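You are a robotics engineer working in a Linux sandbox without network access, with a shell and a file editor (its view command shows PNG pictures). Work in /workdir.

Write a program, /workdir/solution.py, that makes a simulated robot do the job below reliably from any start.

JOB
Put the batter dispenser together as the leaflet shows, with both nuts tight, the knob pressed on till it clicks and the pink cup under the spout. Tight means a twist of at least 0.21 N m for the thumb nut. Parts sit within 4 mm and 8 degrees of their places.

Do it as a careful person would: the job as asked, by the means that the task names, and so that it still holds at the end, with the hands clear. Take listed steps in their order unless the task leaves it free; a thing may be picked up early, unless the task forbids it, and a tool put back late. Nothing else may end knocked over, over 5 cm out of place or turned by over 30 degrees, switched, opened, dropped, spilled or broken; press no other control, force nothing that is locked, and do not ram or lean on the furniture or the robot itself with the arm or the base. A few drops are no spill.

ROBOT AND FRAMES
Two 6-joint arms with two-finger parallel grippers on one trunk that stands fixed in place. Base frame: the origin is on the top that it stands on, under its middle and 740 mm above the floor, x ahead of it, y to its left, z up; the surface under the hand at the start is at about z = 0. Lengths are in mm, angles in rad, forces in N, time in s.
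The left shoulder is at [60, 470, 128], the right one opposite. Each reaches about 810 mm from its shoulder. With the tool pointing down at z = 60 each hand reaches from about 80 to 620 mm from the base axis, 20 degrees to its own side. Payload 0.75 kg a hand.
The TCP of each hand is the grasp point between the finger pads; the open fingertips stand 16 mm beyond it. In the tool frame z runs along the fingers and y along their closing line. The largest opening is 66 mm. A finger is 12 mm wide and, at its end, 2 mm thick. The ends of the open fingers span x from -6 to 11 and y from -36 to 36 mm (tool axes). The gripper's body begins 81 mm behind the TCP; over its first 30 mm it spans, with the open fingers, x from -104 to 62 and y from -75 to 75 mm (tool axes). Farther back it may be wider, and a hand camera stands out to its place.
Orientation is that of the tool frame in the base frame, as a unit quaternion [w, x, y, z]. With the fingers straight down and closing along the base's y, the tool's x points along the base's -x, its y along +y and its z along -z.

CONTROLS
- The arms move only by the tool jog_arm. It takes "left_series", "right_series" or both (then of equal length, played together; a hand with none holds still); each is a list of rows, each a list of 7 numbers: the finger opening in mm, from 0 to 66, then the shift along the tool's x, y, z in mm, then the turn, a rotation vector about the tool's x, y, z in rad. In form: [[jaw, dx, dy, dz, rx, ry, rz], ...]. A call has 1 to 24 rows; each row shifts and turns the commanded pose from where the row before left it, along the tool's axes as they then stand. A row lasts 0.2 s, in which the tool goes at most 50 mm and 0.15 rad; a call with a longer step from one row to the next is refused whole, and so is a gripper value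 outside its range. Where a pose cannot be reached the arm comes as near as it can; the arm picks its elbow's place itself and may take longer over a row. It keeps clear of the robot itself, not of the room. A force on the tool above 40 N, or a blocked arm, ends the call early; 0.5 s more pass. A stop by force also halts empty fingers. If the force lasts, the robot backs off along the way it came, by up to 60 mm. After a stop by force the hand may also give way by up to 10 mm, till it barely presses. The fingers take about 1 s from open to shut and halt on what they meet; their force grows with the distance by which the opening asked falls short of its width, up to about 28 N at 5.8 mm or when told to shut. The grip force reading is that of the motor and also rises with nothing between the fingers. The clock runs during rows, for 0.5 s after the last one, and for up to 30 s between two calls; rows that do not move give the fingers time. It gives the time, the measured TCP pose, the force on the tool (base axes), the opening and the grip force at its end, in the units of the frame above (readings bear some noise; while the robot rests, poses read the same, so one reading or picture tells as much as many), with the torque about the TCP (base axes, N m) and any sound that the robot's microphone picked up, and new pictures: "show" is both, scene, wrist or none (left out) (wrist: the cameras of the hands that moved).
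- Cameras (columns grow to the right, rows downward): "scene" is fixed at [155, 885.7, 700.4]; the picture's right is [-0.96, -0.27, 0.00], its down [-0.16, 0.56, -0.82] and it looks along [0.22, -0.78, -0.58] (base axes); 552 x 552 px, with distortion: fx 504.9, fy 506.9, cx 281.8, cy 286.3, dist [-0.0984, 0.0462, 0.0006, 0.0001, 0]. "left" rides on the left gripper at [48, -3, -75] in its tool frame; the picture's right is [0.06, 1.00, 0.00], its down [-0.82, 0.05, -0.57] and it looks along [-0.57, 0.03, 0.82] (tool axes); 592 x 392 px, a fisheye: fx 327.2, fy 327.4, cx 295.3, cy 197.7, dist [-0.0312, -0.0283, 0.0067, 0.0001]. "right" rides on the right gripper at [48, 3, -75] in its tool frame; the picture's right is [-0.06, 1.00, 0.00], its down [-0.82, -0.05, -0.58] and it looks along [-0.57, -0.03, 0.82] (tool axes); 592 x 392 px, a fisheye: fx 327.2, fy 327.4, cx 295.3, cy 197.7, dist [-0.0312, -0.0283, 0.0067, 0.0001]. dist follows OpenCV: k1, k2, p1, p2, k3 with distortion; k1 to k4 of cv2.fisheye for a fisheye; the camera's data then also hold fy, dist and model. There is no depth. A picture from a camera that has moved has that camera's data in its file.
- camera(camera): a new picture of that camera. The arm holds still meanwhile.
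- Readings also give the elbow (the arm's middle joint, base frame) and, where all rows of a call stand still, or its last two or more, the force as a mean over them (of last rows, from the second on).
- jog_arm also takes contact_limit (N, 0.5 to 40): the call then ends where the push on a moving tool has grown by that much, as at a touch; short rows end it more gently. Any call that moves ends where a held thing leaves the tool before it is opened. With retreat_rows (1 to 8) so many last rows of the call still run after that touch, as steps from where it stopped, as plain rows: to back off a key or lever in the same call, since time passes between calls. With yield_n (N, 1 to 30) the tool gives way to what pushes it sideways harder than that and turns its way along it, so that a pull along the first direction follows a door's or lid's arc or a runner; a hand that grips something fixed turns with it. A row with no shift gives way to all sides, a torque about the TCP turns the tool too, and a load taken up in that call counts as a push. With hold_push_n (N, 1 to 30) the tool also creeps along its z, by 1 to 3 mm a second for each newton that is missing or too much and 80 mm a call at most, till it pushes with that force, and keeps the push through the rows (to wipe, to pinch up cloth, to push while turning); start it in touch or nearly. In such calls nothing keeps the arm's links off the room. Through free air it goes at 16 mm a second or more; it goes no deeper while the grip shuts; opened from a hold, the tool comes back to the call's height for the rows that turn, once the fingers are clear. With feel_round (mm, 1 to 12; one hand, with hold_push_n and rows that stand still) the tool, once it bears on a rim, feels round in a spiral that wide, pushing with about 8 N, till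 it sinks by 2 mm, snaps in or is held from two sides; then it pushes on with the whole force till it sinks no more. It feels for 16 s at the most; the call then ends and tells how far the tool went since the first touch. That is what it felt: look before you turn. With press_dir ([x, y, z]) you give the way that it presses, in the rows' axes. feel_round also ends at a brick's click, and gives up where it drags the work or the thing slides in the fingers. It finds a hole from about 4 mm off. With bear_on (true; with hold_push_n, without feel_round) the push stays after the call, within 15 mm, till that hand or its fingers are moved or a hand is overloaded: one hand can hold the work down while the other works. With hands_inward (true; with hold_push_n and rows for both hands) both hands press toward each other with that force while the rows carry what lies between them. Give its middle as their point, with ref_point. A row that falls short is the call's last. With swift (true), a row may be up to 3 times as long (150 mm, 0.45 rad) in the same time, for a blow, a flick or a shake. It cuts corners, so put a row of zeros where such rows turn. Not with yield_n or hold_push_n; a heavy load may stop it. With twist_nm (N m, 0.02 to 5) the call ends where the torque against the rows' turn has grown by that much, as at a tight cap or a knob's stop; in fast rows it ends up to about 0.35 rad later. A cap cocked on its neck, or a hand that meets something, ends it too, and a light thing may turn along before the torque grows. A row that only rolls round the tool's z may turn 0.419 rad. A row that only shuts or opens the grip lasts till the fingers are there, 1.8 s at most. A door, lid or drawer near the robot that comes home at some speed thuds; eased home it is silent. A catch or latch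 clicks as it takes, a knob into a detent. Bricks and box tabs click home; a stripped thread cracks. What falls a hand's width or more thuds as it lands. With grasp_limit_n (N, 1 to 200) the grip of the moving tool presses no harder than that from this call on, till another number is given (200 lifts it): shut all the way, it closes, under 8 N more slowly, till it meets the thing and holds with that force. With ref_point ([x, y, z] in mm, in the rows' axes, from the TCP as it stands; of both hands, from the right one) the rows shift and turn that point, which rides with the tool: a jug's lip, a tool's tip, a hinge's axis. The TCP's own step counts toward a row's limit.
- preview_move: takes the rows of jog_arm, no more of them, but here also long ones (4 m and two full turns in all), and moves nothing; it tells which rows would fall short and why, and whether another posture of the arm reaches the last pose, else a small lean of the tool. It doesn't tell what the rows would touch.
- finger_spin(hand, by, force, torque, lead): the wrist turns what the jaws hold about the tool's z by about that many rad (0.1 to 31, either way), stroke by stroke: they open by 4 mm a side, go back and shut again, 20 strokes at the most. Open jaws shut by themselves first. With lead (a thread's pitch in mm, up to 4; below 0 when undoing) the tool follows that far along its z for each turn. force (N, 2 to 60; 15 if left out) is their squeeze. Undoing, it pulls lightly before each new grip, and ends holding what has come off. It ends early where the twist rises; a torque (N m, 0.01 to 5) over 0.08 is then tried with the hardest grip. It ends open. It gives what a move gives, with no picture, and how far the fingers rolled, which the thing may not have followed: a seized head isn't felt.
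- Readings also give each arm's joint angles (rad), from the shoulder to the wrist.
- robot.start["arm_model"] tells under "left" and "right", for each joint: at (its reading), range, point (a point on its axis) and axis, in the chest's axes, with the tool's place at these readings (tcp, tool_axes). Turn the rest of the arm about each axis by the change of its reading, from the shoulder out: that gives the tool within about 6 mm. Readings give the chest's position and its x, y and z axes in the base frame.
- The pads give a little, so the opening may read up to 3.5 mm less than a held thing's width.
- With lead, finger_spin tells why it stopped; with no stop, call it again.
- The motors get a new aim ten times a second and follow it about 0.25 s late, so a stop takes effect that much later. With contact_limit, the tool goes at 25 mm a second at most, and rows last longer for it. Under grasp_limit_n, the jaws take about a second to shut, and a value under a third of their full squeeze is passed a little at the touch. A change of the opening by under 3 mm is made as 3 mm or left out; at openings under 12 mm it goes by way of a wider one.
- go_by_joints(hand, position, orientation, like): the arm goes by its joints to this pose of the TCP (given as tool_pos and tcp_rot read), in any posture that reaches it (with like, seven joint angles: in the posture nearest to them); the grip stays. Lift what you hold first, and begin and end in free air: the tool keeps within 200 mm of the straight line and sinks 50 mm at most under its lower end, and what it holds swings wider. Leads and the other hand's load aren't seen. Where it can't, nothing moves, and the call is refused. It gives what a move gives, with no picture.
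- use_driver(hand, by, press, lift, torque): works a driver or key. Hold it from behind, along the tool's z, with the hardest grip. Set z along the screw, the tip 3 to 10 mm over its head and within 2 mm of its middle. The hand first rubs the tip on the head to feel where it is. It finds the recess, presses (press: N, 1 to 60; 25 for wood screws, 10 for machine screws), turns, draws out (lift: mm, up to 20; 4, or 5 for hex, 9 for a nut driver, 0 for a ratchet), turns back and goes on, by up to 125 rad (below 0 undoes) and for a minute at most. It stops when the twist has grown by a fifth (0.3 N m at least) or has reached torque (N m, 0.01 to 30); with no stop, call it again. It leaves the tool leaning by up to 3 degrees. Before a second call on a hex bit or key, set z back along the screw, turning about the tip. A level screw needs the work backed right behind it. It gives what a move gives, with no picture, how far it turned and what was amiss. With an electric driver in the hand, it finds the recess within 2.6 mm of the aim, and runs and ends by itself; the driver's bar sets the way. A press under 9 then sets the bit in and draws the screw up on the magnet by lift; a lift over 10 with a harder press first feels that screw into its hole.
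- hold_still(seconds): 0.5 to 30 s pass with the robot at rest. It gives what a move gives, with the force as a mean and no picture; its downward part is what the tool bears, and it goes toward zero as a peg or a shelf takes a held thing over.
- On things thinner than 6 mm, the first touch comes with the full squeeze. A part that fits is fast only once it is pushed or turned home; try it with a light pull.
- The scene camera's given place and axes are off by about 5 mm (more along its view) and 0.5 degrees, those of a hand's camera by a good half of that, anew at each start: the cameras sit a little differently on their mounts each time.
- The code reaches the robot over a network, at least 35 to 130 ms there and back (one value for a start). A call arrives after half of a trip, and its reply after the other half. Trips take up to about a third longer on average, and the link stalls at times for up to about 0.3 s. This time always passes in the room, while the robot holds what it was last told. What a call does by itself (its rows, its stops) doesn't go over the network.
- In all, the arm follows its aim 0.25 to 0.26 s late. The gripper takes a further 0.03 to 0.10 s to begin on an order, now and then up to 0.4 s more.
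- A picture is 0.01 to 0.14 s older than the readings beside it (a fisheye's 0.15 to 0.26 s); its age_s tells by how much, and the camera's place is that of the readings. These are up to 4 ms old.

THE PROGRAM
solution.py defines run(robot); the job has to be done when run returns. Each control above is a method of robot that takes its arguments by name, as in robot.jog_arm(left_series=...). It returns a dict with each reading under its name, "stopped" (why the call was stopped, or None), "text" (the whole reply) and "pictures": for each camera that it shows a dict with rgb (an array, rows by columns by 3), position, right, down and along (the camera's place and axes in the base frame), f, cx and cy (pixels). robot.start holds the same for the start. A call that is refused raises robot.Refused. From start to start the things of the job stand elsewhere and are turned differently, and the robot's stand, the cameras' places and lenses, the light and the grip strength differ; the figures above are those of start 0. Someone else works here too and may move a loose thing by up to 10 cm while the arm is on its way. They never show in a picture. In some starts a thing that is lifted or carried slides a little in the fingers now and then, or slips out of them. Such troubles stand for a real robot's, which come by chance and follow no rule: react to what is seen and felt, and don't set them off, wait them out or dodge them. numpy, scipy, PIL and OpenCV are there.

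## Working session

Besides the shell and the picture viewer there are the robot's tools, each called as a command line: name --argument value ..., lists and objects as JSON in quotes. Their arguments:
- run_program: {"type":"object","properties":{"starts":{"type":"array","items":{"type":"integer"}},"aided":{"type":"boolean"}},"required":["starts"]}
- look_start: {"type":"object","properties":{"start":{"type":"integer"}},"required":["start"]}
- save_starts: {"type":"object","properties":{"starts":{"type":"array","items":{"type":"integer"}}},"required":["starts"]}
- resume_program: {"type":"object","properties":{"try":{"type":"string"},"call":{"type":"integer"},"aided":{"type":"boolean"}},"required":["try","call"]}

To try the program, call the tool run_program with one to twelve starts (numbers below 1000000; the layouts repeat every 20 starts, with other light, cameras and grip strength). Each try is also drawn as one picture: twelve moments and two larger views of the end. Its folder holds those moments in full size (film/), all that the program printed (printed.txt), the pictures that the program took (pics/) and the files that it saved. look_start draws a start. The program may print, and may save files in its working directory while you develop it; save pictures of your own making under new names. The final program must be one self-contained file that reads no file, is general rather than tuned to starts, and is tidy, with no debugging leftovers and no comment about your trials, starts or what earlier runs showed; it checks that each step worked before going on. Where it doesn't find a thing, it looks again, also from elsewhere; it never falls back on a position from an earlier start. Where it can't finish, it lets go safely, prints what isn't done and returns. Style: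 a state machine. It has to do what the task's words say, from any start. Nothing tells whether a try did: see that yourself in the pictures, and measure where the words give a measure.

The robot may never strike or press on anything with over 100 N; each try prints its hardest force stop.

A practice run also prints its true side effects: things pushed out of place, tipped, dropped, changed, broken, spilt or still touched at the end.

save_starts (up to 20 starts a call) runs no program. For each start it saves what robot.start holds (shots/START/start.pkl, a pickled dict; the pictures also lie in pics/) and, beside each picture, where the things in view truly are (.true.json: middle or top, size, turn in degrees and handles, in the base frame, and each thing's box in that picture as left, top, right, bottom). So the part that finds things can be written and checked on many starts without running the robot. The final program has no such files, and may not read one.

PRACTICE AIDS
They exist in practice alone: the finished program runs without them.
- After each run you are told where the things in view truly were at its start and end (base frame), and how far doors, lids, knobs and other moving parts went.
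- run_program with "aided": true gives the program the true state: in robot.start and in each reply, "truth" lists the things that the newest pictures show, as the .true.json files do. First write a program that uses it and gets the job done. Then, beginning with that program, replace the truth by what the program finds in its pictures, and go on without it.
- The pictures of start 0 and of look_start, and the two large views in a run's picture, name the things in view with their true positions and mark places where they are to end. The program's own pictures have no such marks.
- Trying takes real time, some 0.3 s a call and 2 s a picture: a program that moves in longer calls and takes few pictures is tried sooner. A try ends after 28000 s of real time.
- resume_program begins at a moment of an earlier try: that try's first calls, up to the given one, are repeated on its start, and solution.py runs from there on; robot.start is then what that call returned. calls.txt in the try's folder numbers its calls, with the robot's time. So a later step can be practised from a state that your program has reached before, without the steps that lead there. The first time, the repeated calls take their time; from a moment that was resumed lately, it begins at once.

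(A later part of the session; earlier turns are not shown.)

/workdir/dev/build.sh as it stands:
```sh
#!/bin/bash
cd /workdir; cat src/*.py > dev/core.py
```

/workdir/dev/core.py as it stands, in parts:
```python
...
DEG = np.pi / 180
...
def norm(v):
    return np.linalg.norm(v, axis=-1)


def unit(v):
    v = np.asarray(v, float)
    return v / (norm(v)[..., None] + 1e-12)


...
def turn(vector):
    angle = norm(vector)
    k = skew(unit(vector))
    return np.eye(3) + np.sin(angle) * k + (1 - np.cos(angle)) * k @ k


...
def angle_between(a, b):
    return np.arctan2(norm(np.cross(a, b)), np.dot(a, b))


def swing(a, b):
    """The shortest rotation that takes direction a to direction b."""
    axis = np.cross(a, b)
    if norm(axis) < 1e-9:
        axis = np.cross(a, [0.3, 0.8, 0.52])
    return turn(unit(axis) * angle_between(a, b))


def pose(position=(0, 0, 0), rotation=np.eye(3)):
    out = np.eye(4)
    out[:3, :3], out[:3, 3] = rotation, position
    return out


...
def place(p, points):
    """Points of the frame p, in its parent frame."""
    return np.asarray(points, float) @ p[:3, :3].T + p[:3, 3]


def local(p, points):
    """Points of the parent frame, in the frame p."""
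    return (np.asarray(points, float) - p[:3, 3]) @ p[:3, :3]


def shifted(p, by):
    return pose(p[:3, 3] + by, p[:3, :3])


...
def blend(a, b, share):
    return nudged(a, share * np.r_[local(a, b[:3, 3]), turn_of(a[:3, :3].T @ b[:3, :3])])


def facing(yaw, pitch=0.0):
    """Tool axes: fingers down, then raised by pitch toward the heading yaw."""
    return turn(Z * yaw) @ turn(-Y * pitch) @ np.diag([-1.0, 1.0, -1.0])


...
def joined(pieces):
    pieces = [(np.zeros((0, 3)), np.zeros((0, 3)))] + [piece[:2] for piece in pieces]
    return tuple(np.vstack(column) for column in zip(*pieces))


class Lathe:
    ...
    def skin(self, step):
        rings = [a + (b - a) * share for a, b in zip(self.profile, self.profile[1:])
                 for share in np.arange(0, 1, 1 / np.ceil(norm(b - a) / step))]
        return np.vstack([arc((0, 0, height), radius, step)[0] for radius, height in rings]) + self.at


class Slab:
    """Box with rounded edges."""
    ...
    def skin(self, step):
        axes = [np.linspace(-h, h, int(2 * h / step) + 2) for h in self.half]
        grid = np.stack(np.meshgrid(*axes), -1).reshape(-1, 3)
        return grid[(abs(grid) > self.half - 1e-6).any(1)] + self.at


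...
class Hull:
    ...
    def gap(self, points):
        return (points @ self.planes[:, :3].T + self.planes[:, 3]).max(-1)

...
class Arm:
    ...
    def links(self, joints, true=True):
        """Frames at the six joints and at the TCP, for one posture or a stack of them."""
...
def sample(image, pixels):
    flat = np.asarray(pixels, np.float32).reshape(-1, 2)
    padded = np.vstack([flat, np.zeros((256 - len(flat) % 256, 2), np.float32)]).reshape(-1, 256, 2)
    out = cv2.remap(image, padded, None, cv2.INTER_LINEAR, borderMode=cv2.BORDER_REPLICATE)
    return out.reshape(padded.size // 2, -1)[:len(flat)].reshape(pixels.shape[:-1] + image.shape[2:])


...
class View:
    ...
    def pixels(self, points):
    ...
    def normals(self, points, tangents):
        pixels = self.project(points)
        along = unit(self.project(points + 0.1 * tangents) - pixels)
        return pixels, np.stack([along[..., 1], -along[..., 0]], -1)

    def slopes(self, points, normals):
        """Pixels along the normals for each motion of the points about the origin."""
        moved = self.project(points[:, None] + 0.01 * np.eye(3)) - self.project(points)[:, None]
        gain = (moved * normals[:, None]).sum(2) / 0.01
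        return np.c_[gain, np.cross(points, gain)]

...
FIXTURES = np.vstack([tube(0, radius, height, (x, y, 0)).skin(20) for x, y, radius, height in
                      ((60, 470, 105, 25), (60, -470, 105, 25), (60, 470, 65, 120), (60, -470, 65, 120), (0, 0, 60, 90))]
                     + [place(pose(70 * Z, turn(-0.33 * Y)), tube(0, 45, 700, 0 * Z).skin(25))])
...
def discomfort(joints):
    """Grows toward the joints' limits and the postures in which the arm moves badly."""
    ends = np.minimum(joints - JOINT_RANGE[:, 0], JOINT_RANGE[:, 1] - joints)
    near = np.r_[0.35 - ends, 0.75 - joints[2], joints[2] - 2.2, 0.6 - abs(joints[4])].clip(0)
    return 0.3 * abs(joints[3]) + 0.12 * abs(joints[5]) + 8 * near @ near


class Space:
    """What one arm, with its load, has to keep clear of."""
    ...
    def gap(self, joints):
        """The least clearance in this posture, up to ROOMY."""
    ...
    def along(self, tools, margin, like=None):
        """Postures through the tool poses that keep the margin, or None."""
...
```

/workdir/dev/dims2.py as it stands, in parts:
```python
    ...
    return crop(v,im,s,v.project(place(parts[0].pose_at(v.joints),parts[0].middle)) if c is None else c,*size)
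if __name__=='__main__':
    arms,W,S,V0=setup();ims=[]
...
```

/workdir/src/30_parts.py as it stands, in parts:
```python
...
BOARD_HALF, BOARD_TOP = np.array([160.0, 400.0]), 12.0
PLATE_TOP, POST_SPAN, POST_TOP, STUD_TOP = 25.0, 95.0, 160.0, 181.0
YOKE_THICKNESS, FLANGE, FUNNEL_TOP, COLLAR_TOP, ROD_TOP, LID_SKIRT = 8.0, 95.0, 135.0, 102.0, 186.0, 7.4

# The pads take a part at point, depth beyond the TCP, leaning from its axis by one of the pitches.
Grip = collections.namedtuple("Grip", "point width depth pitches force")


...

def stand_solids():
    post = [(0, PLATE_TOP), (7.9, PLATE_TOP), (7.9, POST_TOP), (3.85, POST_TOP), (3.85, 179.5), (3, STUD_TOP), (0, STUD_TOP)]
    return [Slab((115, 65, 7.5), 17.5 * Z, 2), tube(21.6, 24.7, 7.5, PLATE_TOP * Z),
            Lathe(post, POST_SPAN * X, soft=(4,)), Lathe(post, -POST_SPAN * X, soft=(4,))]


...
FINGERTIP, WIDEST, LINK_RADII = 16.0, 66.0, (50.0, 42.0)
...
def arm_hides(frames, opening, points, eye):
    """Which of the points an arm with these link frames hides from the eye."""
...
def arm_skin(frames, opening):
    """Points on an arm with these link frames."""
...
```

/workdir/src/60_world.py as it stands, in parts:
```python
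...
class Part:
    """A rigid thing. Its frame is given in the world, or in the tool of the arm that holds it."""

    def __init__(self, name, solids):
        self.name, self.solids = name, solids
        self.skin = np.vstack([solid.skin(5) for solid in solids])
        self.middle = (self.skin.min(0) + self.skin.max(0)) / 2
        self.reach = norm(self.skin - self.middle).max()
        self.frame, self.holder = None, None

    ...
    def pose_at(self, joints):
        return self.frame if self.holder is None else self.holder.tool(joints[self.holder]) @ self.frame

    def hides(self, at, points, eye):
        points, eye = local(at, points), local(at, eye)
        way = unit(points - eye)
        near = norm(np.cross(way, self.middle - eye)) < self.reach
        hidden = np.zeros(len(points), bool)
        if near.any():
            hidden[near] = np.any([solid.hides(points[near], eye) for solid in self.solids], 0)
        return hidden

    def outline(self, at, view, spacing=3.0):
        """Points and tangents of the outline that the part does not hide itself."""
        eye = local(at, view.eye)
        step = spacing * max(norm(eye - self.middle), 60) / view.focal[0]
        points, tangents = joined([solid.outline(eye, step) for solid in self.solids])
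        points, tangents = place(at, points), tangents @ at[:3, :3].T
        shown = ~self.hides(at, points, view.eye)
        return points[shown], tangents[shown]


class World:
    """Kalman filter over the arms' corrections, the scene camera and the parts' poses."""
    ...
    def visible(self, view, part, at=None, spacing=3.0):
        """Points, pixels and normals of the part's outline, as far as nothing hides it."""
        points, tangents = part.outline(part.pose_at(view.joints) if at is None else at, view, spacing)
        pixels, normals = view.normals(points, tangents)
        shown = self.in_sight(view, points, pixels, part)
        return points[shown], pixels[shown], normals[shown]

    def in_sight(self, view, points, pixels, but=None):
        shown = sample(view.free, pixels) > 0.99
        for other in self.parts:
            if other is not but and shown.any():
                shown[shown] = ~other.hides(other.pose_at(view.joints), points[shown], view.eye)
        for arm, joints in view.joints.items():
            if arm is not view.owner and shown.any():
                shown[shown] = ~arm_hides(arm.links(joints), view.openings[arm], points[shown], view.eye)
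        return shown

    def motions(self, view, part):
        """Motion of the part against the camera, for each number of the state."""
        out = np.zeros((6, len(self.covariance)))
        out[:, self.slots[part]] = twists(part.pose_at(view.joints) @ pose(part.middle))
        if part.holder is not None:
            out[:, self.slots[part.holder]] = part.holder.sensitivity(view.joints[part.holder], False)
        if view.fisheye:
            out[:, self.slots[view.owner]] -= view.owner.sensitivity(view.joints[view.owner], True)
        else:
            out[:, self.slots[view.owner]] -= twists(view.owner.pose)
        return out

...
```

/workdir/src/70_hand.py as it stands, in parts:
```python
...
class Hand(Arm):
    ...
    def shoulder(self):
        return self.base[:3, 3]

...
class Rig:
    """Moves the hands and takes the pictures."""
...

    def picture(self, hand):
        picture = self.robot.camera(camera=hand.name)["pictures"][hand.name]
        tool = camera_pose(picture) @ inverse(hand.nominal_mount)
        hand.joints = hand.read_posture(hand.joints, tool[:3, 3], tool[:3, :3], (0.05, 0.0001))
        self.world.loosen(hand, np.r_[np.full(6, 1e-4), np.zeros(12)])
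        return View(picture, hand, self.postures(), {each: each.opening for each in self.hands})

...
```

View /workdir/view/a.png

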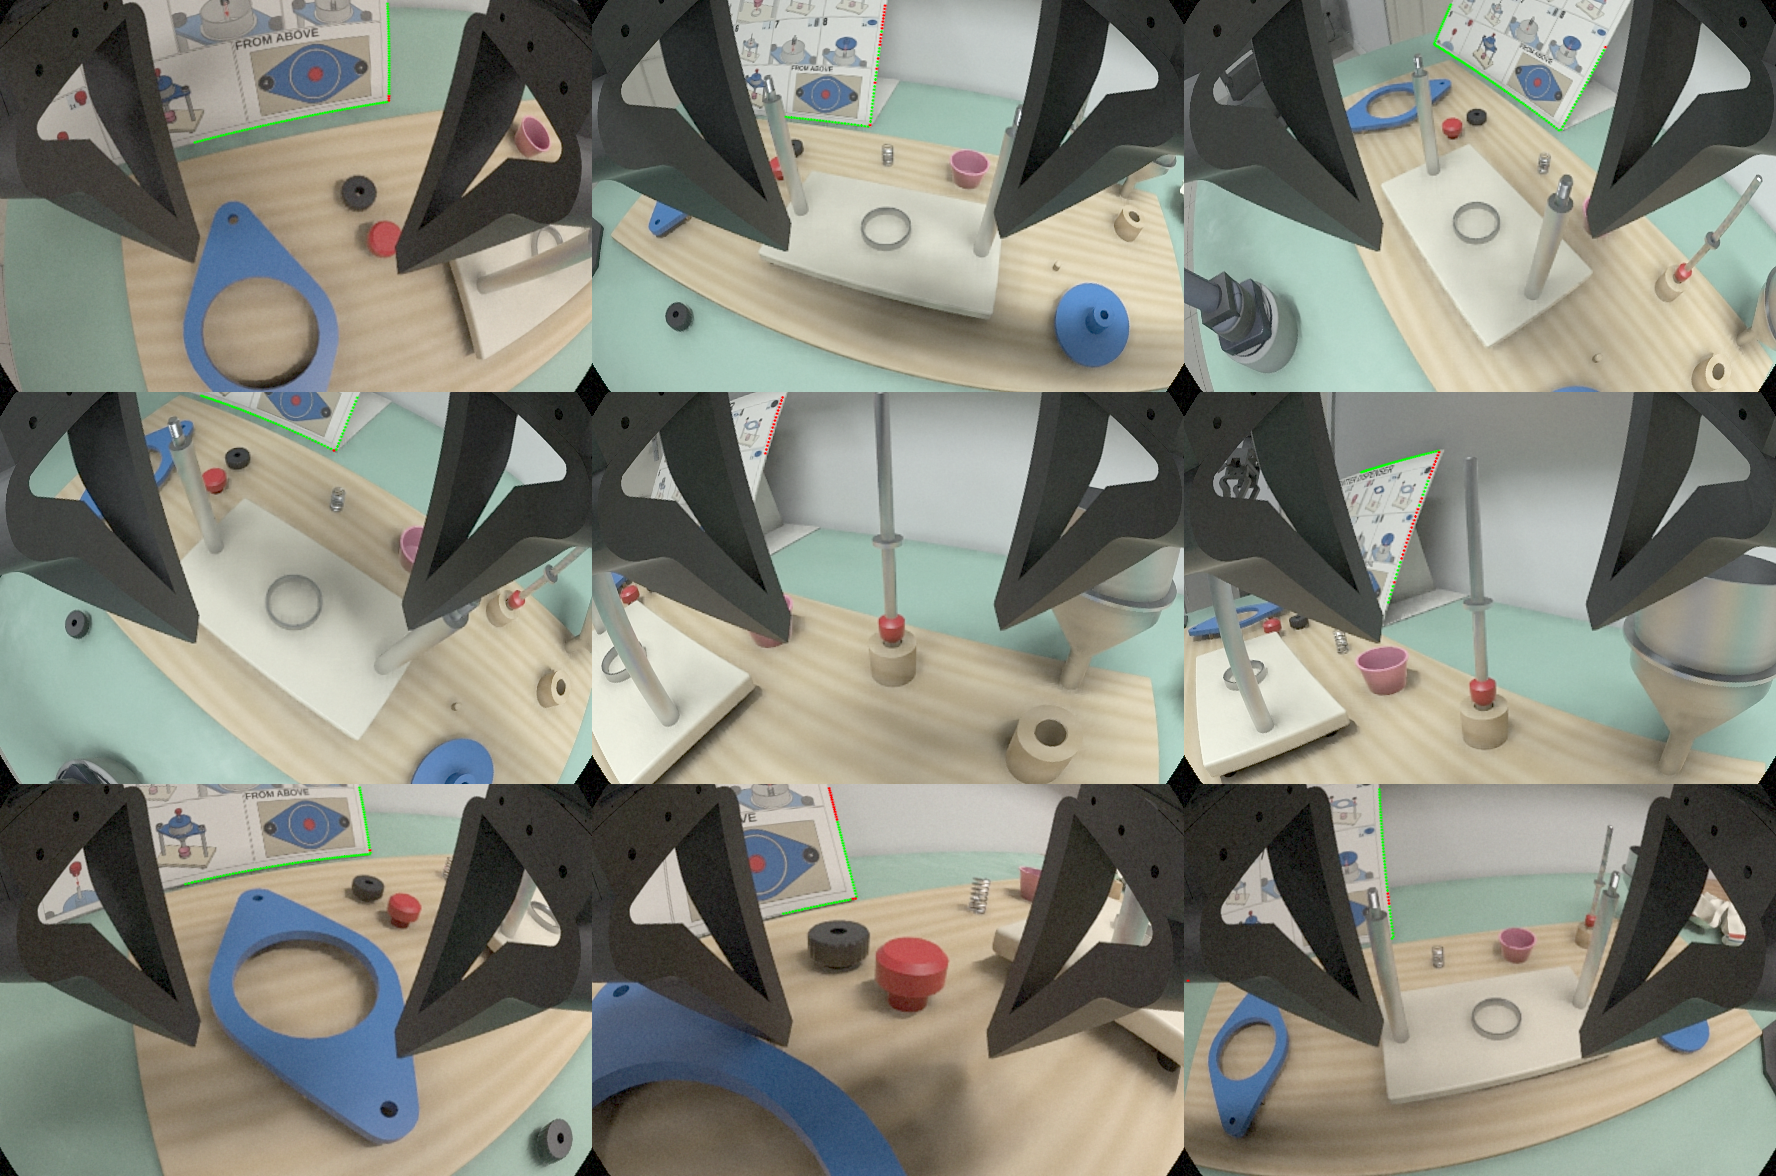

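```bash
cd /workdir
python3 - <<'E'
s=open('/workdir/src/30_parts.py').read()
s=s.replace('''# The pads take a part at point, depth beyond the TCP, leaning from its axis by one of the pitches.
Grip = collections.namedtuple("Grip", "point width depth pitches force")
''','''LEAFLET_LEAN = 28.7 * DEG

# The pads take a part at a point that lies depth beyond the TCP, with their tips above low.
# They lean from the part's axis by one of the pitches (degrees) and squeeze with force.
Grip = collections.namedtuple("Grip", "point width depth low pitches force")
GRIPS = {
    "stand": Grip((POST_SPAN, 0, 148), 16, 0, 100, (25, 35, 45, 55, 65, 75), 200),
    "cup": Grip((0, 0, 26), 48, 3, 11, (0, 15, 30, 45, 55), 8),
    "yoke": Grip((0, 52.8, 4), 14.4, 10, -2, (0, 15, 30, 40), 200),
    "nut": Grip((0, 0, 11.5), 31, 8, 3.5, (0,), 200),
    "funnel": Grip((0, 44.7, 125), 2, 4, 105, (0, 15, 30, 45, 55), 200),
    "rod": Grip((0, 0, 168), 8, 2, 140, (15, 30, 45, 60, 75, 90), 200),
    "spring": Grip((0, 0, 18), 14.6, 7, 7, (20, 30, 40, 50, 70, 90), 200),
    "lid": Grip((0, 0, 22), 26, 8, 14.5, (15, 25, 35, 45), 200),
    "knob": Grip((0, 0, 17), 30, 6, 7, (0, 15, 25, 35, 45, 55), 200),
}
''')
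s=s.replace('''def stand_solids():''','''def leaflet_solids():
    return [Slab((0.5, 210, 148), (0.5, 0, 148))]


def stand_solids():''')
open('/workdir/src/30_parts.py','w').write(s)
s=open('/workdir/src/60_world.py').read()
s=s.replace('''    def __init__(self, name, solids):
        self.name, self.solids = name, solids
        self.skin = np.vstack([solid.skin(5) for solid in solids])''','''    def __init__(self, name, solids, grain=5):
        self.name, self.solids, self.grip = name, solids, GRIPS.get(name)
        self.skin = np.vstack([solid.skin(grain) for solid in solids])''')
s=s.replace('''    def hides(self, at, points, eye):
        points, eye = local''','''    def spins(self):
        """The turns about its axis that leave the part as it is."""
        count = 2 if self.name in ("stand", "yoke") else 24
        return [pose(0 * Z, turn(Z * 2 * np.pi * i / count)) for i in range(count)]

    def hides(self, at, points, eye):
        points, eye = local''')
open('/workdir/src/60_world.py','w').write(s)
E
cat > src/80_plans.py <<'E'
# ------------------------------------------------------------------------------ plans

APPROACH, HOVER, LIFT = 45.0, 16.0, 40.0

# A hold is the tool's pose in the part's frame. Spin turns the part's goal about its axis.
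Plan = collections.namedtuple("Plan", "cost hand hold spin")


def hold_at(grip, pitch, side=1, heading=0.0):
    rotation = facing(heading, pitch)
    point = np.array(grip.point, float) * [1, side, 1]
    position = point - rotation @ [2 * abs(np.sin(pitch)), 0, grip.depth]
    lowest = place(pose(position, rotation), [(-3, 0, FINGERTIP), (8, 0, FINGERTIP)])[:, 2].min()
    return pose(position + Z * max(grip.low - lowest, 0) * (abs(pitch) < 1.3), rotation)


def holds(grip, pitches):
    signed = sorted({sign * pitch for pitch in pitches for sign in (1, -1)}, key=abs)
    return [(pitch * DEG, hold_at(grip, pitch * DEG, side)) for pitch in signed for side in ((1, -1) if grip.point[1] else (1,))]


def gape(grip):
    return min(WIDEST, grip.width + 24)


def release_gape(grip):
    return min(WIDEST, grip.width + 16)


def backed(tool, distance):
    return tool @ pose(-distance * Z)


def righted(frame):
    """The frame spun about its z so that its y lies level."""
    level = local(pose(0 * Z, frame[:3, :3]), Z)
    return frame @ pose(0 * Z, turn(Z * np.arctan2(level[1], level[0])))


class Planner:
    """Chooses grasps, routes and viewpoints from what the world model holds."""

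    def __init__(self, rig, board):
        self.rig, self.world, self.board = rig, rig.world, board

    def skins(self, skip=()):
        return [place(part.pose_at(self.rig.postures()), part.skin) for part in self.world.parts if part not in skip]

    def space(self, hand, opening=None, skip=(), alone=False, extra=()):
        held = [part for part in self.world.parts if part.holder is hand]
        obstacles, other = self.skins(held + list(skip)) + list(extra), self.rig.other(hand)
        if not alone:
            obstacles.append(arm_skin(other.links(other.joints), other.opening))
        load = place(held[0].frame, held[0].skin) if held and held[0] not in skip else None
        return Space(hand, self.board, obstacles, hand.opening if opening is None else opening, load)

    @staticmethod
    def best(space, options, margin=2.0):
        """Of (key, tool poses) options, the most comfortable one with room: (cost, key), or None."""
        ranked = []
        for key, tools in options:
            costs = [min(map(discomfort, space.hand.postures(tool, margin=0.08)), default=np.inf) for tool in (tools[0], tools[-1])]
            ranked.append((np.mean(costs), key, tools))
        found = []
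        for cost, key, tools in sorted(ranked, key=lambda option: option[0]):
            if cost > min([total for total, _ in found], default=50):
                break
            path = space.along(tools, margin)
            if path:
                found.append((cost + 0.05 * max(12 - space.gap(path[0]), 0) + 0.1 * max(3 - space.gap(path[-1]), 0), key))
        return min(found, key=lambda option: option[0], default=None)

    def pick_up(self, space, part, at, hold):
        """The best turn of a hold about the part's axis for taking it: (cost, hold), or None."""
        options = []
        for spin in part.spins():
            tool = at @ spin @ hold
            if tool[2, 2] < -0.15 and space.hand.postures(shifted(tool, LIFT * Z)):
                options.append((spin @ hold, [backed(tool, APPROACH), backed(tool, APPROACH / 2), tool]))
        return self.best(space, options)

    def set_down(self, space, part, mouth, seat, hold):
        """The best spin of a part's goal for bringing it there: (cost, spin), or None."""
        options = []
        for spin in part.spins():
            first, last = mouth @ spin @ hold, seat @ spin @ hold
            options.append((spin, [shifted(first, HOVER * Z), blend(first, last, 0.5), backed(last, 25), last]))
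        return self.best(space, options)

    def transfer(self, part, at, mouth, seat, pitches=None, hands=None):
        """The best way for one hand to take a part from a pose to a seat, or None."""
        plans = []
        for hand in hands or self.rig.hands:
            taking = self.space(hand, gape(part.grip), [part], True, [place(at, part.skin)])
            leaving = self.space(hand, release_gape(part.grip), [part], True, [place(seat, part.skin)])
            for pitch, hold in holds(part.grip, pitches or part.grip.pitches):
                extra = 0.5 * pitch ** 2 + 0.3 * (pitch < 0)
                pick = self.pick_up(taking, part, at, hold) if all(plan.cost > extra for plan in plans) else None
                put = pick and self.set_down(leaving, part, mouth, seat, pick[1])
                if put:
                    plans.append(Plan(pick[0] + put[0] + extra, hand, pick[1], put[1]))
        return min(plans, key=lambda plan: plan.cost, default=None)

    def free_spots(self, part, near):
        """Places on the board that have room round them, the nearest first."""
        grid = place(self.board.frame, [(x, y, BOARD_TOP) for x in range(-120, 121, 30) for y in range(-330, 331, 30)])
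        points = np.vstack(self.skins([part]))
        room = cKDTree(points[points[:, 2] > BOARD_TOP + 4, :2]).query(grid[:, :2])[0] - part.reach
        order = np.argsort(norm(grid - near) - 2 * np.minimum(room, 70))
        return grid[order][room[order] > 25]

    def viewpoint(self, hand, focus, parts, avoid=(), distances=(165, 210, 280), slopes=(12, 25, 40, 60), radius=30.0):
        """A posture whose camera sees much of the parts near the focus, from a new side; or None."""
        space, options = self.space(hand, WIDEST), []
        for heading, slope, distance in itertools.product(np.arange(0, 360, 20) * DEG, slopes, distances):
            rotation = facing(heading, (55 - slope) * DEG)
            sight = rotation @ hand.mount[:3, 2]
            tool = pose(focus - distance * sight - rotation @ hand.mount[:3, 3], rotation)
            joints = min(hand.postures(tool, margin=0.1), key=discomfort, default=None)
            if joints is not None and joints[2] > 0.4 and abs(joints[4]) > 0.25:
                fresh = min([norm(np.cross(sight, unit(focus - eye))) for eye in avoid], default=1)
                merit = (0.25 + fresh) * min(distances) / distance * np.exp(-0.15 * discomfort(joints) - 0.002 * abs(slope - slopes[1]))
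                options.append((merit, joints, focus - distance * sight))
        found = []
        for merit, joints, eye in sorted(options, key=lambda option: -option[0]):
            if len(found) > 24 or merit < max([score for score, _ in found], default=0):
                break
            if space.gap(joints) > 30:
                found.append((merit * self.world.clear_share(hand, eye, focus, parts, radius, self.rig), joints))
        score, joints = max(found, key=lambda option: option[0], default=(0, None))
        return joints if score > 0 else None


E
python3 - <<'E'
s=open('/workdir/src/60_world.py').read()
s=s.replace('''    def outline(self, at, view, spacing=3.0):
        """Points and tangents of the outline that the part does not hide itself."""
        eye = local(at, view.eye)
        step = spacing * max(norm(eye - self.middle), 60) / view.focal[0]
        points, tangents = joined([solid.outline(eye, step) for solid in self.solids])
        points, tangents = place(at, points), tangents @ at[:3, :3].T
        shown = ~self.hides(at, points, view.eye)''','''    def outline(self, at, eye, spacing):
        """Points, spacing rad apart, and tangents of the outline that the part does not hide itself."""
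        step = spacing * max(norm(local(at, eye) - self.middle), 60)
        points, tangents = joined([solid.outline(local(at, eye), step) for solid in self.solids])
        points, tangents = place(at, points), tangents @ at[:3, :3].T
        shown = ~self.hides(at, points, eye)''')
s=s.replace("part.outline(part.pose_at(view.joints) if at is None else at, view, spacing)","part.outline(part.pose_at(view.joints) if at is None else at, view.eye, spacing / view.focal[0])")
a=s.index("        shown = self.in_sight(");b=s.index("    def motions(")
s=s[:a]+'''        shown = sample(view.free, pixels) > 0.99
        shown[shown] = self.in_sight(view.owner, view.eye, points[shown], part, view.joints, view.openings)
        return points[shown], pixels[shown], normals[shown]

    def in_sight(self, owner, eye, points, but, joints, openings):
        shown = np.ones(len(points), bool)
        for other in self.parts:
            if other is not but and shown.any():
                shown[shown] = ~other.hides(other.pose_at(joints), points[shown], eye)
        for arm in joints:
            if arm is not owner and shown.any():
                shown[shown] = ~arm_hides(arm.links(joints[arm]), openings[arm], points[shown], eye)
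        return shown

'''+s[b:]
open('/workdir/src/60_world.py','w').write(s)
s=open('/workdir/src/80_plans.py').read()
s=s.replace("self.world.clear_share(hand, eye, focus, parts, radius, self.rig)","self.clear_share(hand, eye, focus, parts, radius)")
s=s.replace('''    def viewpoint(self''','''    def clear_share(self, hand, eye, focus, parts, radius):
        """How much of the parts' outlines near the focus an eye would see."""
        shares, postures = [], self.rig.postures()
        for part in parts:
            points = part.outline(part.pose_at(postures), eye, 0.02)[0]
            points = points[norm(points - focus) < radius]
            if len(points):
                shares.append(self.world.in_sight(hand, eye, points, part, postures, self.rig.openings()).mean())
        return (min(shares) + np.mean(shares)) / 2 if shares else 1.0

    def viewpoint(self''')
open('/workdir/src/80_plans.py','w').write(s)
s=open('/workdir/src/70_hand.py').read()
s=s.replace('''    def picture(self''','''    def openings(self):
        return {hand: hand.opening for hand in self.hands}

    def picture(self''').replace("{each: each.opening for each in self.hands})","self.openings())")
open('/workdir/src/70_hand.py','w').write(s)
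E
cat > src/82_stand.py <<'E'
# The left hand spins both nuts with its fingers straight down, and either hand has to
# reach the middle. A stand that is too far off, or not level, is carried by its posts.

NUT_REACH, MIDDLE_REACH = 505.0, 615.0
FEET = np.array([(x, y, 0) for x in (-112, 112) for y in (-62, 62)])


def out_of_reach(rig, frame):
    """By how much the work on a stand in this pose lies too far from the shoulders."""
    posts = place(frame, [POST_SPAN * X, -POST_SPAN * X])
    return max(norm((posts - rig.left.shoulder())[:, :2]).max() - NUT_REACH,
               norm((frame[:3, 3] - rig.right.shoulder())[:2]) - MIDDLE_REACH)


def stand_sites(planner, stand):
    """Level poses for the stand that are free and within reach, the best first."""
    points = np.vstack(planner.skins([stand, planner.board]) + [FIXTURES])
    fixed = place(planner.board.frame, planner.board.skin)
    fixed = fixed[fixed[:, 2] > BOARD_TOP + 4]
    heading, sites = np.arctan2(stand.frame[1, 0], stand.frame[0, 0]), []
    for x, y, spin in itertools.product(range(170, 420, 10), range(-60, 220, 10), np.arange(-90, 90, 10) * DEG):
        site = pose((x, y, BOARD_TOP), turn(Z * (heading + spin)))
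        inset = (BOARD_HALF - abs(local(planner.board.frame, place(site, FEET))[:, :2])).min()
        reach = out_of_reach(planner.rig, site)
        if inset > 0 and reach < 0:
            room, fixed_room = [norm((abs(local(site, cloud)[:, :2]) - [115, 65]).clip(0)).min() for cloud in (points[::3], fixed)]
            if room > 12 and fixed_room > 8:
                cost = norm(site[:3, 3] - stand.frame[:3, 3]) / 200 + abs(spin) + max(50 - room, 0) / 15 + max(reach + 25, 0) / 40
                sites.append((cost + max(8 - inset, 0) / 10, site))
    return [site for _, site in sorted(sites, key=lambda option: option[0])]


def carry_frames(start, site):
    high = max(start[2, 3], site[2, 3]) + 42
    over = [pose(np.r_[frame[:2, 3], high], site[:3, :3] if frame is site else swing(frame[:3, 2], Z) @ frame[:3, :3]) for frame in (start, site)]
    return [start] + [blend(*over, share) for share in np.linspace(0, 1, 6)] + [site]


def stand_carry(planner, stand):
    """A site for the stand and a hold on a post for each hand, or None."""
    rig, grip, tried = planner.rig, stand.grip, []
    spaces = {hand: planner.space(hand, gape(grip), [stand], True) for hand in rig.hands}
    others = np.vstack(planner.skins([stand, planner.board]))
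    for site in stand_sites(planner, stand):
        frames = carry_frames(stand.frame, site)
        swept = np.vstack([local(frame, others[::2]) for frame in frames[1:-1]])
        repeat = any(norm(site[:3, 3] - old[:3, 3]) + 100 * norm(site[:3, 0] - old[:3, 0]) < 25 for old in tried)
        if repeat or ((abs(swept[:, :2]) < [130, 80]).all(1) & (swept[:, 2] > -4)).any():
            continue
        tried.append(site)
        plans = []
        for ends in (stand.spins(), stand.spins()[::-1]):
            choice = []
            for hand, end in zip(rig.hands, ends):
                options = [end @ hold_at(grip, pitch * DEG, 1, heading * DEG) for pitch in grip.pitches for heading in range(-105, 256, 15)
                           if abs(heading) > 50]
                choice.append(planner.best(spaces[hand], [(hold, [backed(frames[0] @ hold, APPROACH)] + [frame @ hold for frame in frames]
                                                           + [backed(site @ hold, APPROACH)]) for hold in options], 10))
            if all(choice) and hands_apart(planner, frames, [hold for _, hold in choice]):
                plans.append((choice[0][0] + choice[1][0], dict(zip(rig.hands, [hold for _, hold in choice]))))
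        if plans:
            return site, min(plans, key=lambda plan: plan[0])[1]
        if len(tried) > 25:
            break
    return None


def hands_apart(planner, frames, both):
    for frame in frames[::2] + frames[-1:]:
        left, right = [min(hand.postures(frame @ hold), key=discomfort) for hand, hold in zip(planner.rig.hands, both)]
        if Space(planner.rig.left, planner.board, [arm_skin(planner.rig.right.links(right), 40)], 40).gap(left) < 20:
            return False
    return True


E
sed -i 's/for pitch in grip.pitches for heading in range(-105, 256, 15)/for pitch in grip.pitches for heading in range(45, 316, 15)]/; /if abs(heading) > 50\]/d' src/82_stand.py
cat > dev/sim.py <<'E'
"""offline planning tests from the saved truth"""
from off import *
import json
NAMES={'dispenser stand':'stand','small pink cup':'cup','funnel yoke':'yoke','batter funnel':'funnel','valve rod':'rod','valve spring':'spring','funnel lid':'lid','thumb nut':'nut','valve knob':'knob','dispenser board':'board','dispenser leaflet':'leaflet'}
def truth_of(n):
    T=[]
    for f in glob.glob(f'/workdir/shots/{n%20}/pics/*.true.json'):
        j=json.load(open(f));j=j if isinstance(j,list) else j.get('things',j)
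        for t in j:
            if t['name'] in NAMES and not any(u['name']==t['name'] and u['centre']==t['centre'] for u in T): T.append(t)
    b=np.array([t for t in T if t['name']=='dispenser board'][0]['centre'])
    have=[t['name'] for t in T]
    for nm,off in(('dispenser leaflet',(272,300,113)),('valve rod',(100,-185,85)),('funnel yoke',(-15,285,8))):
        if nm not in have:T.append(dict(name=nm,centre=list(b+off),yaw=0 if 'yoke' in nm else -90,tilt=0))
    return T
def frame_of(t,part,board=None,tdir=None):
    c=np.array(t['centre'],float);yaw=t['yaw']*DEG
    if part.name=='board': return pose(c*[1,1,0],turn(Z*(yaw+np.pi/2)))
    if part.name=='leaflet':
        R=turn(Z*(yaw+np.pi/2));return pose(c*[1,1,0]-R@[96,0,0],R@turn(Y*LEAFLET_LEAN))
    if tdir is None: tdir=0 if board is None or c[0]>board[0] else np.pi
    R=turn(turn(Z*tdir)@Y*t['tilt']*DEG)@turn(Z*yaw)
    return pose(c-R@part.middle,R)
class Fake:
    def __init__(s,n): s.start=pickle.load(open(f'/workdir/shots/{n}/start.pkl','rb'))
def make(n):
    W=World();rig=Rig(Fake(n),W);P={};T=truth_of(n);b=[t for t in T if t['name']=='dispenser board'][0]['centre']
    for t in T:
        nm=NAMES[t['name']];p=Part(nm,globals()[nm+'_solids'](),12 if nm in('board','leaflet') else 5);W.put(p,frame_of(t,p,b),[1]*3+[.01]*3);P[nm+('2' if nm in P else '')]=p
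    for h in rig.hands:h.joints=h.home
    return rig,Planner(rig,P['board']),P
if __name__=='__main__':
    for n in (map(int,sys.argv[1:]) if len(sys.argv)>1 else range(20)):
        rig,pl,P=make(n);S=P['stand'];t=time.time();r=stand_carry(pl,S);yaw=lambda f:np.arctan2(f[1,0],f[0,0])/DEG
        print(n,'reach %.0f'%out_of_reach(rig,S.frame),S.frame[:2,3].round(),round(yaw(S.frame)),'->',r and (r[0][:2,3],round(yaw(r[0])),[(round(angle_between(h[:3,2],-Z)/DEG),round(np.arctan2(*(r[0]@h)[1::-1,2])/DEG)) for h in r[1].values()]),'%.1fs'%(time.time()-t),flush=True)
E
dev/build.sh; cd dev; time python3 sim.py
```

```text
0 reach 116 [322.   4.] 93 -> None 0.5s
1 reach 289 [516. -98.] -2 -> None 0.5s
2 reach 1 [289. 102.] 178 -> (array([340.,  70.]), -142, [(25, -22), (25, 68)]) 0.7s
3 reach 92 [381.  67.] -18 -> (array([340.,  70.]), 32, [(25, -43), (25, 107)]) 0.7s
4 reach 151 [458.  41.] -92 -> None 0.5s
5 reach 122 [281. -22.] -90 -> (array([290.,  60.]), -140, [(25, -110), (25, 10)]) 0.7s
6 reach 28 [319.  50.] 12 -> (array([340.,  70.]), 32, [(25, -43), (25, 92)]) 0.7s
7 reach 15 [247.  15.] 10 -> None 0.5s
8 reach 184 [488.  11.] -174 -> None 0.5s
9 reach 136 [ 272. -103.] -174 -> None 0.5s
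10 reach 39 [241.  48.] -96 -> None 0.5s
11 reach 110 [283. -18.] -102 -> None 0.5s
12 reach 218 [503. -16.] 2 -> (array([340.,  70.]), 32, [(55, -13), (25, 77)]) 0.7s
13 reach 264 [ 456. -128.] 4 -> None 0.5s
14 reach 122 [281. -22.] -90 -> None 0.6s
15 reach 88 [223.  -9.] 134 -> None 0.6s
16 reach 154 [377. -48.] -178 -> None 0.5s
17 reach 213 [ 362. -125.] 178 -> None 0.5s
18 reach 105 [262. -13.] -40 -> None 0.5s
19 reach 266 [523. -47.] 170 -> None 0.5s
real	0m12.408s
user	0m12.378s
sys	0m0.109s
```

```bash
cd /workdir; python3 - <<'E'
s=open('/workdir/src/82_stand.py').read()
a=s.index("# The left hand spins");b=s.index("def stand_sites")
s=s[:a]+'''# A nut is spun with the fingers straight down, and both hands have to reach the middle.
# A stand that is too far off for that, or not level, is carried by its posts.

NUT_REACH, MIDDLE_REACH = 505.0, 600.0
FEET = np.array([(x, y, 0) for x in (-112, 112) for y in (-62, 62)])


def out_of_reach(rig, frame):
    """By how much the work on a stand in this pose lies too far from the shoulders."""
    spots = place(frame, [POST_SPAN * X, -POST_SPAN * X, 0 * X])
    far = np.array([norm((spots - hand.shoulder())[:, :2]) for hand in rig.hands])
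    return max(far[:, :2].min(0).max() - NUT_REACH, far[:, 2].max() - MIDDLE_REACH)


'''+s[b:]
s=s.replace("range(170, 420, 10), range(-60, 220, 10)","range(170, 420, 10), range(-120, 121, 10)")
open('/workdir/src/82_stand.py','w').write(s)
E
dev/build.sh; cd dev; time python3 sim.py
```

```text
0 reach -41 [322.   4.] 93 -> (array([300., -20.]), 93, [(25, -57), (25, 48)]) 0.9s
1 reach 158 [516. -98.] -2 -> None 0.6s
2 reach 16 [289. 102.] 178 -> (array([320.,  70.]), -112, [(25, -37), (25, 158)]) 0.9s
3 reach 92 [381.  67.] -18 -> (array([290.,  30.]), -98, [(25, -53), (35, -23)]) 1.1s
4 reach 68 [458.  41.] -92 -> None 0.7s
5 reach -51 [281. -22.] -90 -> (array([280.,  30.]), -90, [(25, -60), (25, 60)]) 0.9s
6 reach 28 [319.  50.] 12 -> (array([340.,  40.]), 52, [(25, -8), (25, 112)]) 0.8s
7 reach 15 [247.  15.] 10 -> (array([300.,  10.]), 80, [(25, -55), (25, 155)]) 0.8s
8 reach 184 [488.  11.] -174 -> None 0.8s
9 reach 11 [ 272. -103.] -174 -> None 0.7s
10 reach -48 [241.  48.] -96 -> None 0.7s
11 reach -41 [283. -18.] -102 -> (array([280.,   0.]), -92, [(25, -47), (25, 58)]) 0.8s
12 reach 201 [503. -16.] 2 -> (array([380.,  20.]), 72, [(55, 27), (25, 117)]) 1.1s
13 reach 117 [ 456. -128.] 4 -> (array([360., -40.]), -76, [(45, -136), (25, -31)]) 0.8s
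14 reach -51 [281. -22.] -90 -> (array([260., -30.]), -90, [(25, -60), (25, 60)]) 1.0s
15 reach -50 [223.  -9.] 134 -> (array([240., -10.]), 94, [(25, -116), (25, 64)]) 0.9s
16 reach 87 [377. -48.] -178 -> (array([340.,   0.]), -118, [(35, 2), (25, 122)]) 0.8s
17 reach 67 [ 362. -125.] 178 -> (array([320., -60.]), 98, [(25, -142), (25, -37)]) 0.9s
18 reach -23 [262. -13.] -40 -> (array([300., -10.]), -80, [(25, -110), (25, 55)]) 0.8s
19 reach 184 [523. -47.] 170 -> (array([370.,  20.]), 90, [(35, -135), (45, -30)]) 1.6s
real	0m18.514s
user	0m17.965s
sys	0m0.054s
```

```bash
cd /workdir; python3 - <<'E'
s=open('/workdir/src/82_stand.py').read()
a=s.index("def stand_sites");b=s.index("def carry_frames")
s=s[:a]+'''def plate_gap(frame, points):
    """How far the nearest of the points lies from the stand's plate, seen from above."""
    return norm((abs(local(frame, points)[:, :2]) - PLATE_HALF).clip(0)).min()


def stand_sites(planner, stand):
    """Level poses within reach for the stand, each with the small parts in its way; the best first."""
    clouds = {part: place(part.frame, part.skin) for part in planner.world.parts if part is not stand and part.name != "leaflet"}
    clouds = {part: cloud[cloud[:, 2] > BOARD_TOP + 4 * (part is planner.board) - 20 * (part is not planner.board)][::3] for part, cloud in clouds.items()}
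    heading, sites = np.arctan2(stand.frame[1, 0], stand.frame[0, 0]), []
    for x, y, spin in itertools.product(range(180, 420, 12), range(-120, 121, 12), np.arange(-90, 90, 10) * DEG):
        site = pose((x, y, BOARD_TOP), turn(Z * (heading + spin)))
        inset = (BOARD_HALF - abs(local(planner.board.frame, place(site, CORNERS))[:, :2])).min()
        reach = out_of_reach(planner.rig, site)
        if inset > -15 and reach < -5:
            gaps = {part: plate_gap(site, cloud) for part, cloud in clouds.items()}
            in_way = [part for part, gap in gaps.items() if gap < 12]
            if all(part.name in SMALL for part in in_way):
                room = min(gap for part, gap in gaps.items() if part not in in_way and part is not planner.board)
                cost = norm(site[:3, 3] - stand.frame[:3, 3]) / 200 + abs(spin) + 3.5 * len(in_way)
                sites.append((cost + max(45 - room, 0) / 15 + max(reach + 30, 0) / 30 + max(5 - inset, 0) / 10, site, in_way))
    return [option[1:] for option in sorted(sites, key=lambda option: option[0])]


'''+s[b:]
s=s.replace("FEET = np.array([(x, y, 0) for x in (-112, 112) for y in (-62, 62)])","CORNERS = np.array([(x, y, 0) for x in (-110, 110) for y in (-60, 60)])\nSMALL = (\"cup\", \"nut\", \"knob\", \"spring\", \"lid\")")
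s=s.replace("for site in stand_sites(planner, stand):","for site, in_way in stand_sites(planner, stand):")
s=s.replace("return site, min(plans, key=lambda plan: plan[0])[1]","return site, min(plans, key=lambda plan: plan[0])[1], in_way")
s=s.replace('''"""A site for the stand and a hold on a post for each hand, or None."""''','''"""A site for the stand, a hold on a post for each hand and the parts in the way; or None."""''')
s=s.replace("((abs(swept[:, :2]) < [130, 80])","((abs(swept[:, :2]) < PLATE_HALF + 15)")
open('/workdir/src/82_stand.py','w').write(s)
s=open('/workdir/src/30_parts.py').read()
s=s.replace("PLATE_TOP, POST_SPAN, POST_TOP, STUD_TOP = 25.0,","PLATE_HALF, PLATE_TOP, POST_SPAN, POST_TOP, STUD_TOP = np.array([115.0, 65.0]), 25.0,")
open('/workdir/src/30_parts.py','w').write(s)
s=open('/workdir/dev/sim.py').read()
s=s[:s.index("if __name__")]+'''
def ends(P,k):
    S=P['stand'].frame;up=lambda z,x=0:S@pose((x,0,z))
    return dict(cup=(up(34),up(25)),yoke=(up(182),up(160)),nut=(up(182,95),up(178,95)),nut2=(up(182,-95),up(178,-95)),funnel=(up(170),up(73)),rod=(up(210),up(74)),spring=(up(261),up(200)),lid=(up(261),up(200.6)),knob=(up(261),up(248)))[k]
if __name__=='__main__':
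    for n in (map(int,sys.argv[1:]) if len(sys.argv)>1 else range(20)):
        rig,pl,P=make(n);S=P['stand'];t=time.time();yaw=lambda f:np.arctan2(f[1,0],f[0,0])/DEG
        if out_of_reach(rig,S.frame)>0 or S.frame[2,2]<0.999:
            r=stand_carry(pl,S)
            print(n,'reach %.0f'%out_of_reach(rig,S.frame),S.frame[:2,3].round(),round(yaw(S.frame)),'->',r and (r[0][:2,3],round(yaw(r[0])),[(round(angle_between(h[:3,2],-Z)/DEG),round(np.arctan2(*(r[0]@h)[1::-1,2])/DEG)) for h in r[1].values()],[p.name for p in r[2]]),'%.1fs'%(time.time()-t),flush=True)
            if r:S.frame=r[0]
        s='   %d:'%n
        for k in 'cup yoke nut nut2 funnel rod spring lid knob'.split():
            if k not in P: s+=' %s?'%k;continue
            t=time.time();p=P[k];m,e=ends(P,k);r=pl.transfer(p,righted(p.frame) if k!='yoke' else p.frame,m,e)
            s+=' %s=%s(%.1fs)'%(k,r and '%s%d/%.1f'%(r.hand.name[0],angle_between(r.hold[:3,2],-Z)/DEG+.5,r.cost),time.time()-t)
            p.frame=e if k!='spring' else e@pose(-24*Z)
        print(s,flush=True)
'''
open('/workdir/dev/sim.py','w').write(s)
E
dev/build.sh; cd dev; time python3 sim.py
```

```text
   0: cup=r15/0.5(0.9s) yoke=l0/0.2(0.1s) nut=l0/0.8(0.2s) nut2=None(0.1s) funnel=r30/0.5(0.5s) rod=r45/0.5(0.1s) spring=r30/0.5(0.3s) lid=r25/0.5(0.3s) knob=l25/0.3(0.1s)
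1 reach 158 [516. -98.] -2 -> (array([348., -36.]), -62, [(45, -107), (35, -17)], ['spring']) 0.6s
   1: cup=r0/0.5(0.7s) yoke=l30/0.5(0.1s) nut=r0/0.2(0.1s) nut2=None(0.0s) funnel=r30/0.2(0.2s) rod=r45/0.5(0.1s) spring=None(0.8s) lid=r25/0.3(0.7s) knob=l45/0.9(1.0s)
2 reach 16 [289. 102.] 178 -> (array([348.,  48.]), -122, [(25, -47), (25, 148)], []) 0.6s
   2: cup=r15/0.6(1.0s) yoke=l0/0.2(0.1s) nut=None(0.0s) nut2=l0/0.3(0.1s) funnel=None(0.6s) rod=r60/1.3(0.2s) spring=r40/0.7(0.2s) lid=r35/0.7(0.2s) knob=l25/0.4(0.4s)
3 reach 92 [381.  67.] -18 -> (array([288.,  36.]), -98, [(25, -53), (35, -23)], []) 0.6s
   3: cup=r0/0.3(0.4s) yoke=l0/0.1(0.1s) nut=None(0.1s) nut2=l0/0.5(0.2s) funnel=r30/0.2(0.3s) rod=r45/0.6(0.2s) spring=r30/0.5(0.3s) lid=r35/0.6(0.3s) knob=l15/0.1(0.1s)
4 reach 68 [458.  41.] -92 -> (array([336., -24.]), -82, [(25, -52), (25, 68)], ['cup']) 0.6s
   4: cup=None(1.0s) yoke=l15/0.3(0.1s) nut=None(0.0s) nut2=l0/0.2(0.1s) funnel=r30/0.2(0.4s) rod=r45/0.6(0.1s) spring=r20/0.2(0.1s) lid=l35/0.4(0.4s) knob=l35/0.8(0.9s)
   5: cup=r45/1.2(0.6s) yoke=l0/0.3(0.1s) nut=r0/1.1(0.2s) nut2=l0/0.3(0.1s) funnel=r15/0.1(0.1s) rod=r45/0.6(0.2s) spring=r20/0.3(0.3s) lid=r25/0.5(0.4s) knob=l25/0.2(0.1s)
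6 reach 28 [319.  50.] 12 -> (array([336.,  36.]), 62, [(25, -43), (25, 62)], []) 0.6s
   6: cup=r15/0.4(0.6s) yoke=l0/0.2(0.1s) nut=l0/0.4(0.1s) nut2=None(0.1s) funnel=r30/0.5(0.5s) rod=l60/1.1(0.2s) spring=l20/0.3(0.2s) lid=r35/0.6(0.3s) knob=l25/0.2(0.1s)
7 reach 15 [247.  15.] 10 -> (array([300.,  12.]), 80, [(25, -55), (25, 155)], []) 0.6s
   7: cup=r15/0.5(0.7s) yoke=l0/0.1(0.1s) nut=l0/0.3(0.1s) nut2=None(0.0s) funnel=r30/0.2(0.3s) rod=r45/0.5(0.1s) spring=l30/0.5(0.5s) lid=r25/0.6(0.3s) knob=None(0.0s)
8 reach 184 [488.  11.] -174 -> (array([288., -36.]), -104, [(45, 31), (25, 121)], ['cup']) 0.8s
   8: cup=None(1.3s) yoke=l15/0.3(0.1s) nut=None(0.0s) nut2=l0/0.2(0.1s) funnel=r15/0.1(0.1s) rod=r45/0.5(0.2s) spring=None(0.8s) lid=r15/0.4(0.3s) knob=l25/0.4(0.3s)
9 reach 11 [ 272. -103.] -174 -> (array([276., -72.]), 96, [(25, -159), (25, 51)], []) 0.6s
   9: cup=r15/0.3(0.6s) yoke=l15/0.4(0.1s) nut=l0/0.2(0.1s) nut2=None(0.1s) funnel=r15/0.0(0.1s) rod=r30/0.2(0.1s) spring=r20/0.1(0.1s) lid=r15/0.4(0.4s) knob=l35/0.6(0.3s)
   10: cup=r15/0.5(0.8s) yoke=l0/0.1(0.1s) nut=None(0.1s) nut2=l0/0.2(0.1s) funnel=None(0.0s) rod=r45/0.5(0.2s) spring=r30/0.5(0.6s) lid=r25/0.3(0.2s) knob=l15/0.1(0.1s)
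   11: cup=r0/0.3(0.6s) yoke=l0/0.1(0.1s) nut=None(0.0s) nut2=l0/0.2(0.1s) funnel=r15/0.1(0.1s) rod=r45/0.5(0.1s) spring=None(0.0s) lid=r25/0.6(0.3s) knob=l25/0.5(0.3s)
12 reach 201 [503. -16.] 2 -> (array([372.,  24.]), 72, [(55, 27), (25, 117)], []) 0.9s
   12: cup=l0/0.2(0.5s) yoke=l0/0.2(0.1s) nut=l0/0.6(0.1s) nut2=None(0.1s) funnel=r30/0.8(0.7s) rod=r60/1.4(0.2s) spring=r40/0.7(0.3s) lid=r35/0.7(0.2s) knob=l25/0.2(0.2s)
13 reach 117 [ 456. -128.] 4 -> (array([324., -48.]), -46, [(45, -106), (25, -1)], ['cup']) 0.6s
   13: cup=None(1.1s) yoke=l15/0.3(0.1s) nut=None(0.0s) nut2=l0/0.4(0.2s) funnel=r15/0.1(0.1s) rod=r45/0.5(0.1s) spring=r20/0.1(0.1s) lid=r15/0.4(0.4s) knob=l35/0.5(0.2s)
   14: cup=r0/0.2(0.7s) yoke=l0/0.3(0.1s) nut=None(0.0s) nut2=l0/0.2(0.1s) funnel=r15/0.1(0.1s) rod=r45/0.6(0.1s) spring=l30/0.5(0.5s) lid=r15/0.4(0.3s) knob=l25/0.3(0.2s)
   15: cup=r0/0.2(0.5s) yoke=l0/0.1(0.1s) nut=l0/0.4(0.1s) nut2=None(0.0s) funnel=r15/0.1(0.1s) rod=r30/0.3(0.1s) spring=r20/0.3(0.3s) lid=r25/0.6(0.2s) knob=l15/0.1(0.1s)
16 reach 87 [377. -48.] -178 -> (array([336.,   0.]), -108, [(35, 12), (25, 57)], []) 0.6s
   16: cup=r0/0.2(0.7s) yoke=l0/0.2(0.1s) nut=r0/1.1(0.2s) nut2=l0/0.3(0.1s) funnel=r30/0.2(0.3s) rod=r45/0.5(0.1s) spring=r30/1.3(0.3s) lid=r25/0.6(0.2s) knob=l25/0.3(0.3s)
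17 reach 67 [ 362. -125.] 178 -> (array([324., -60.]), 108, [(25, -132), (25, 48)], []) 0.6s
   17: cup=r0/0.4(0.9s) yoke=l30/0.5(0.1s) nut=l0/0.4(0.2s) nut2=None(0.0s) funnel=r15/0.1(0.1s) rod=r45/0.6(0.1s) spring=r20/0.1(0.1s) lid=r15/0.5(0.2s) knob=l35/0.7(0.5s)
   18: cup=r15/0.5(0.9s) yoke=l0/0.1(0.1s) nut=None(0.1s) nut2=l0/0.2(0.1s) funnel=r15/0.1(0.3s) rod=r45/0.5(0.1s) spring=r20/0.1(0.1s) lid=r15/0.3(0.1s) knob=l25/0.2(0.1s)
19 reach 184 [523. -47.] 170 -> (array([360.,   0.]), 90, [(35, -135), (45, -30)], []) 1.3s
   19: cup=r0/0.2(0.6s) yoke=l15/0.3(0.1s) nut=l0/0.5(0.2s) nut2=None(0.0s) funnel=r30/0.2(0.3s) rod=r45/0.6(0.1s) spring=r30/0.5(0.2s) lid=r35/0.7(0.3s) knob=l25/0.5(0.2s)
real	0m56.732s
user	0m56.517s
sys	0m0.092s
```

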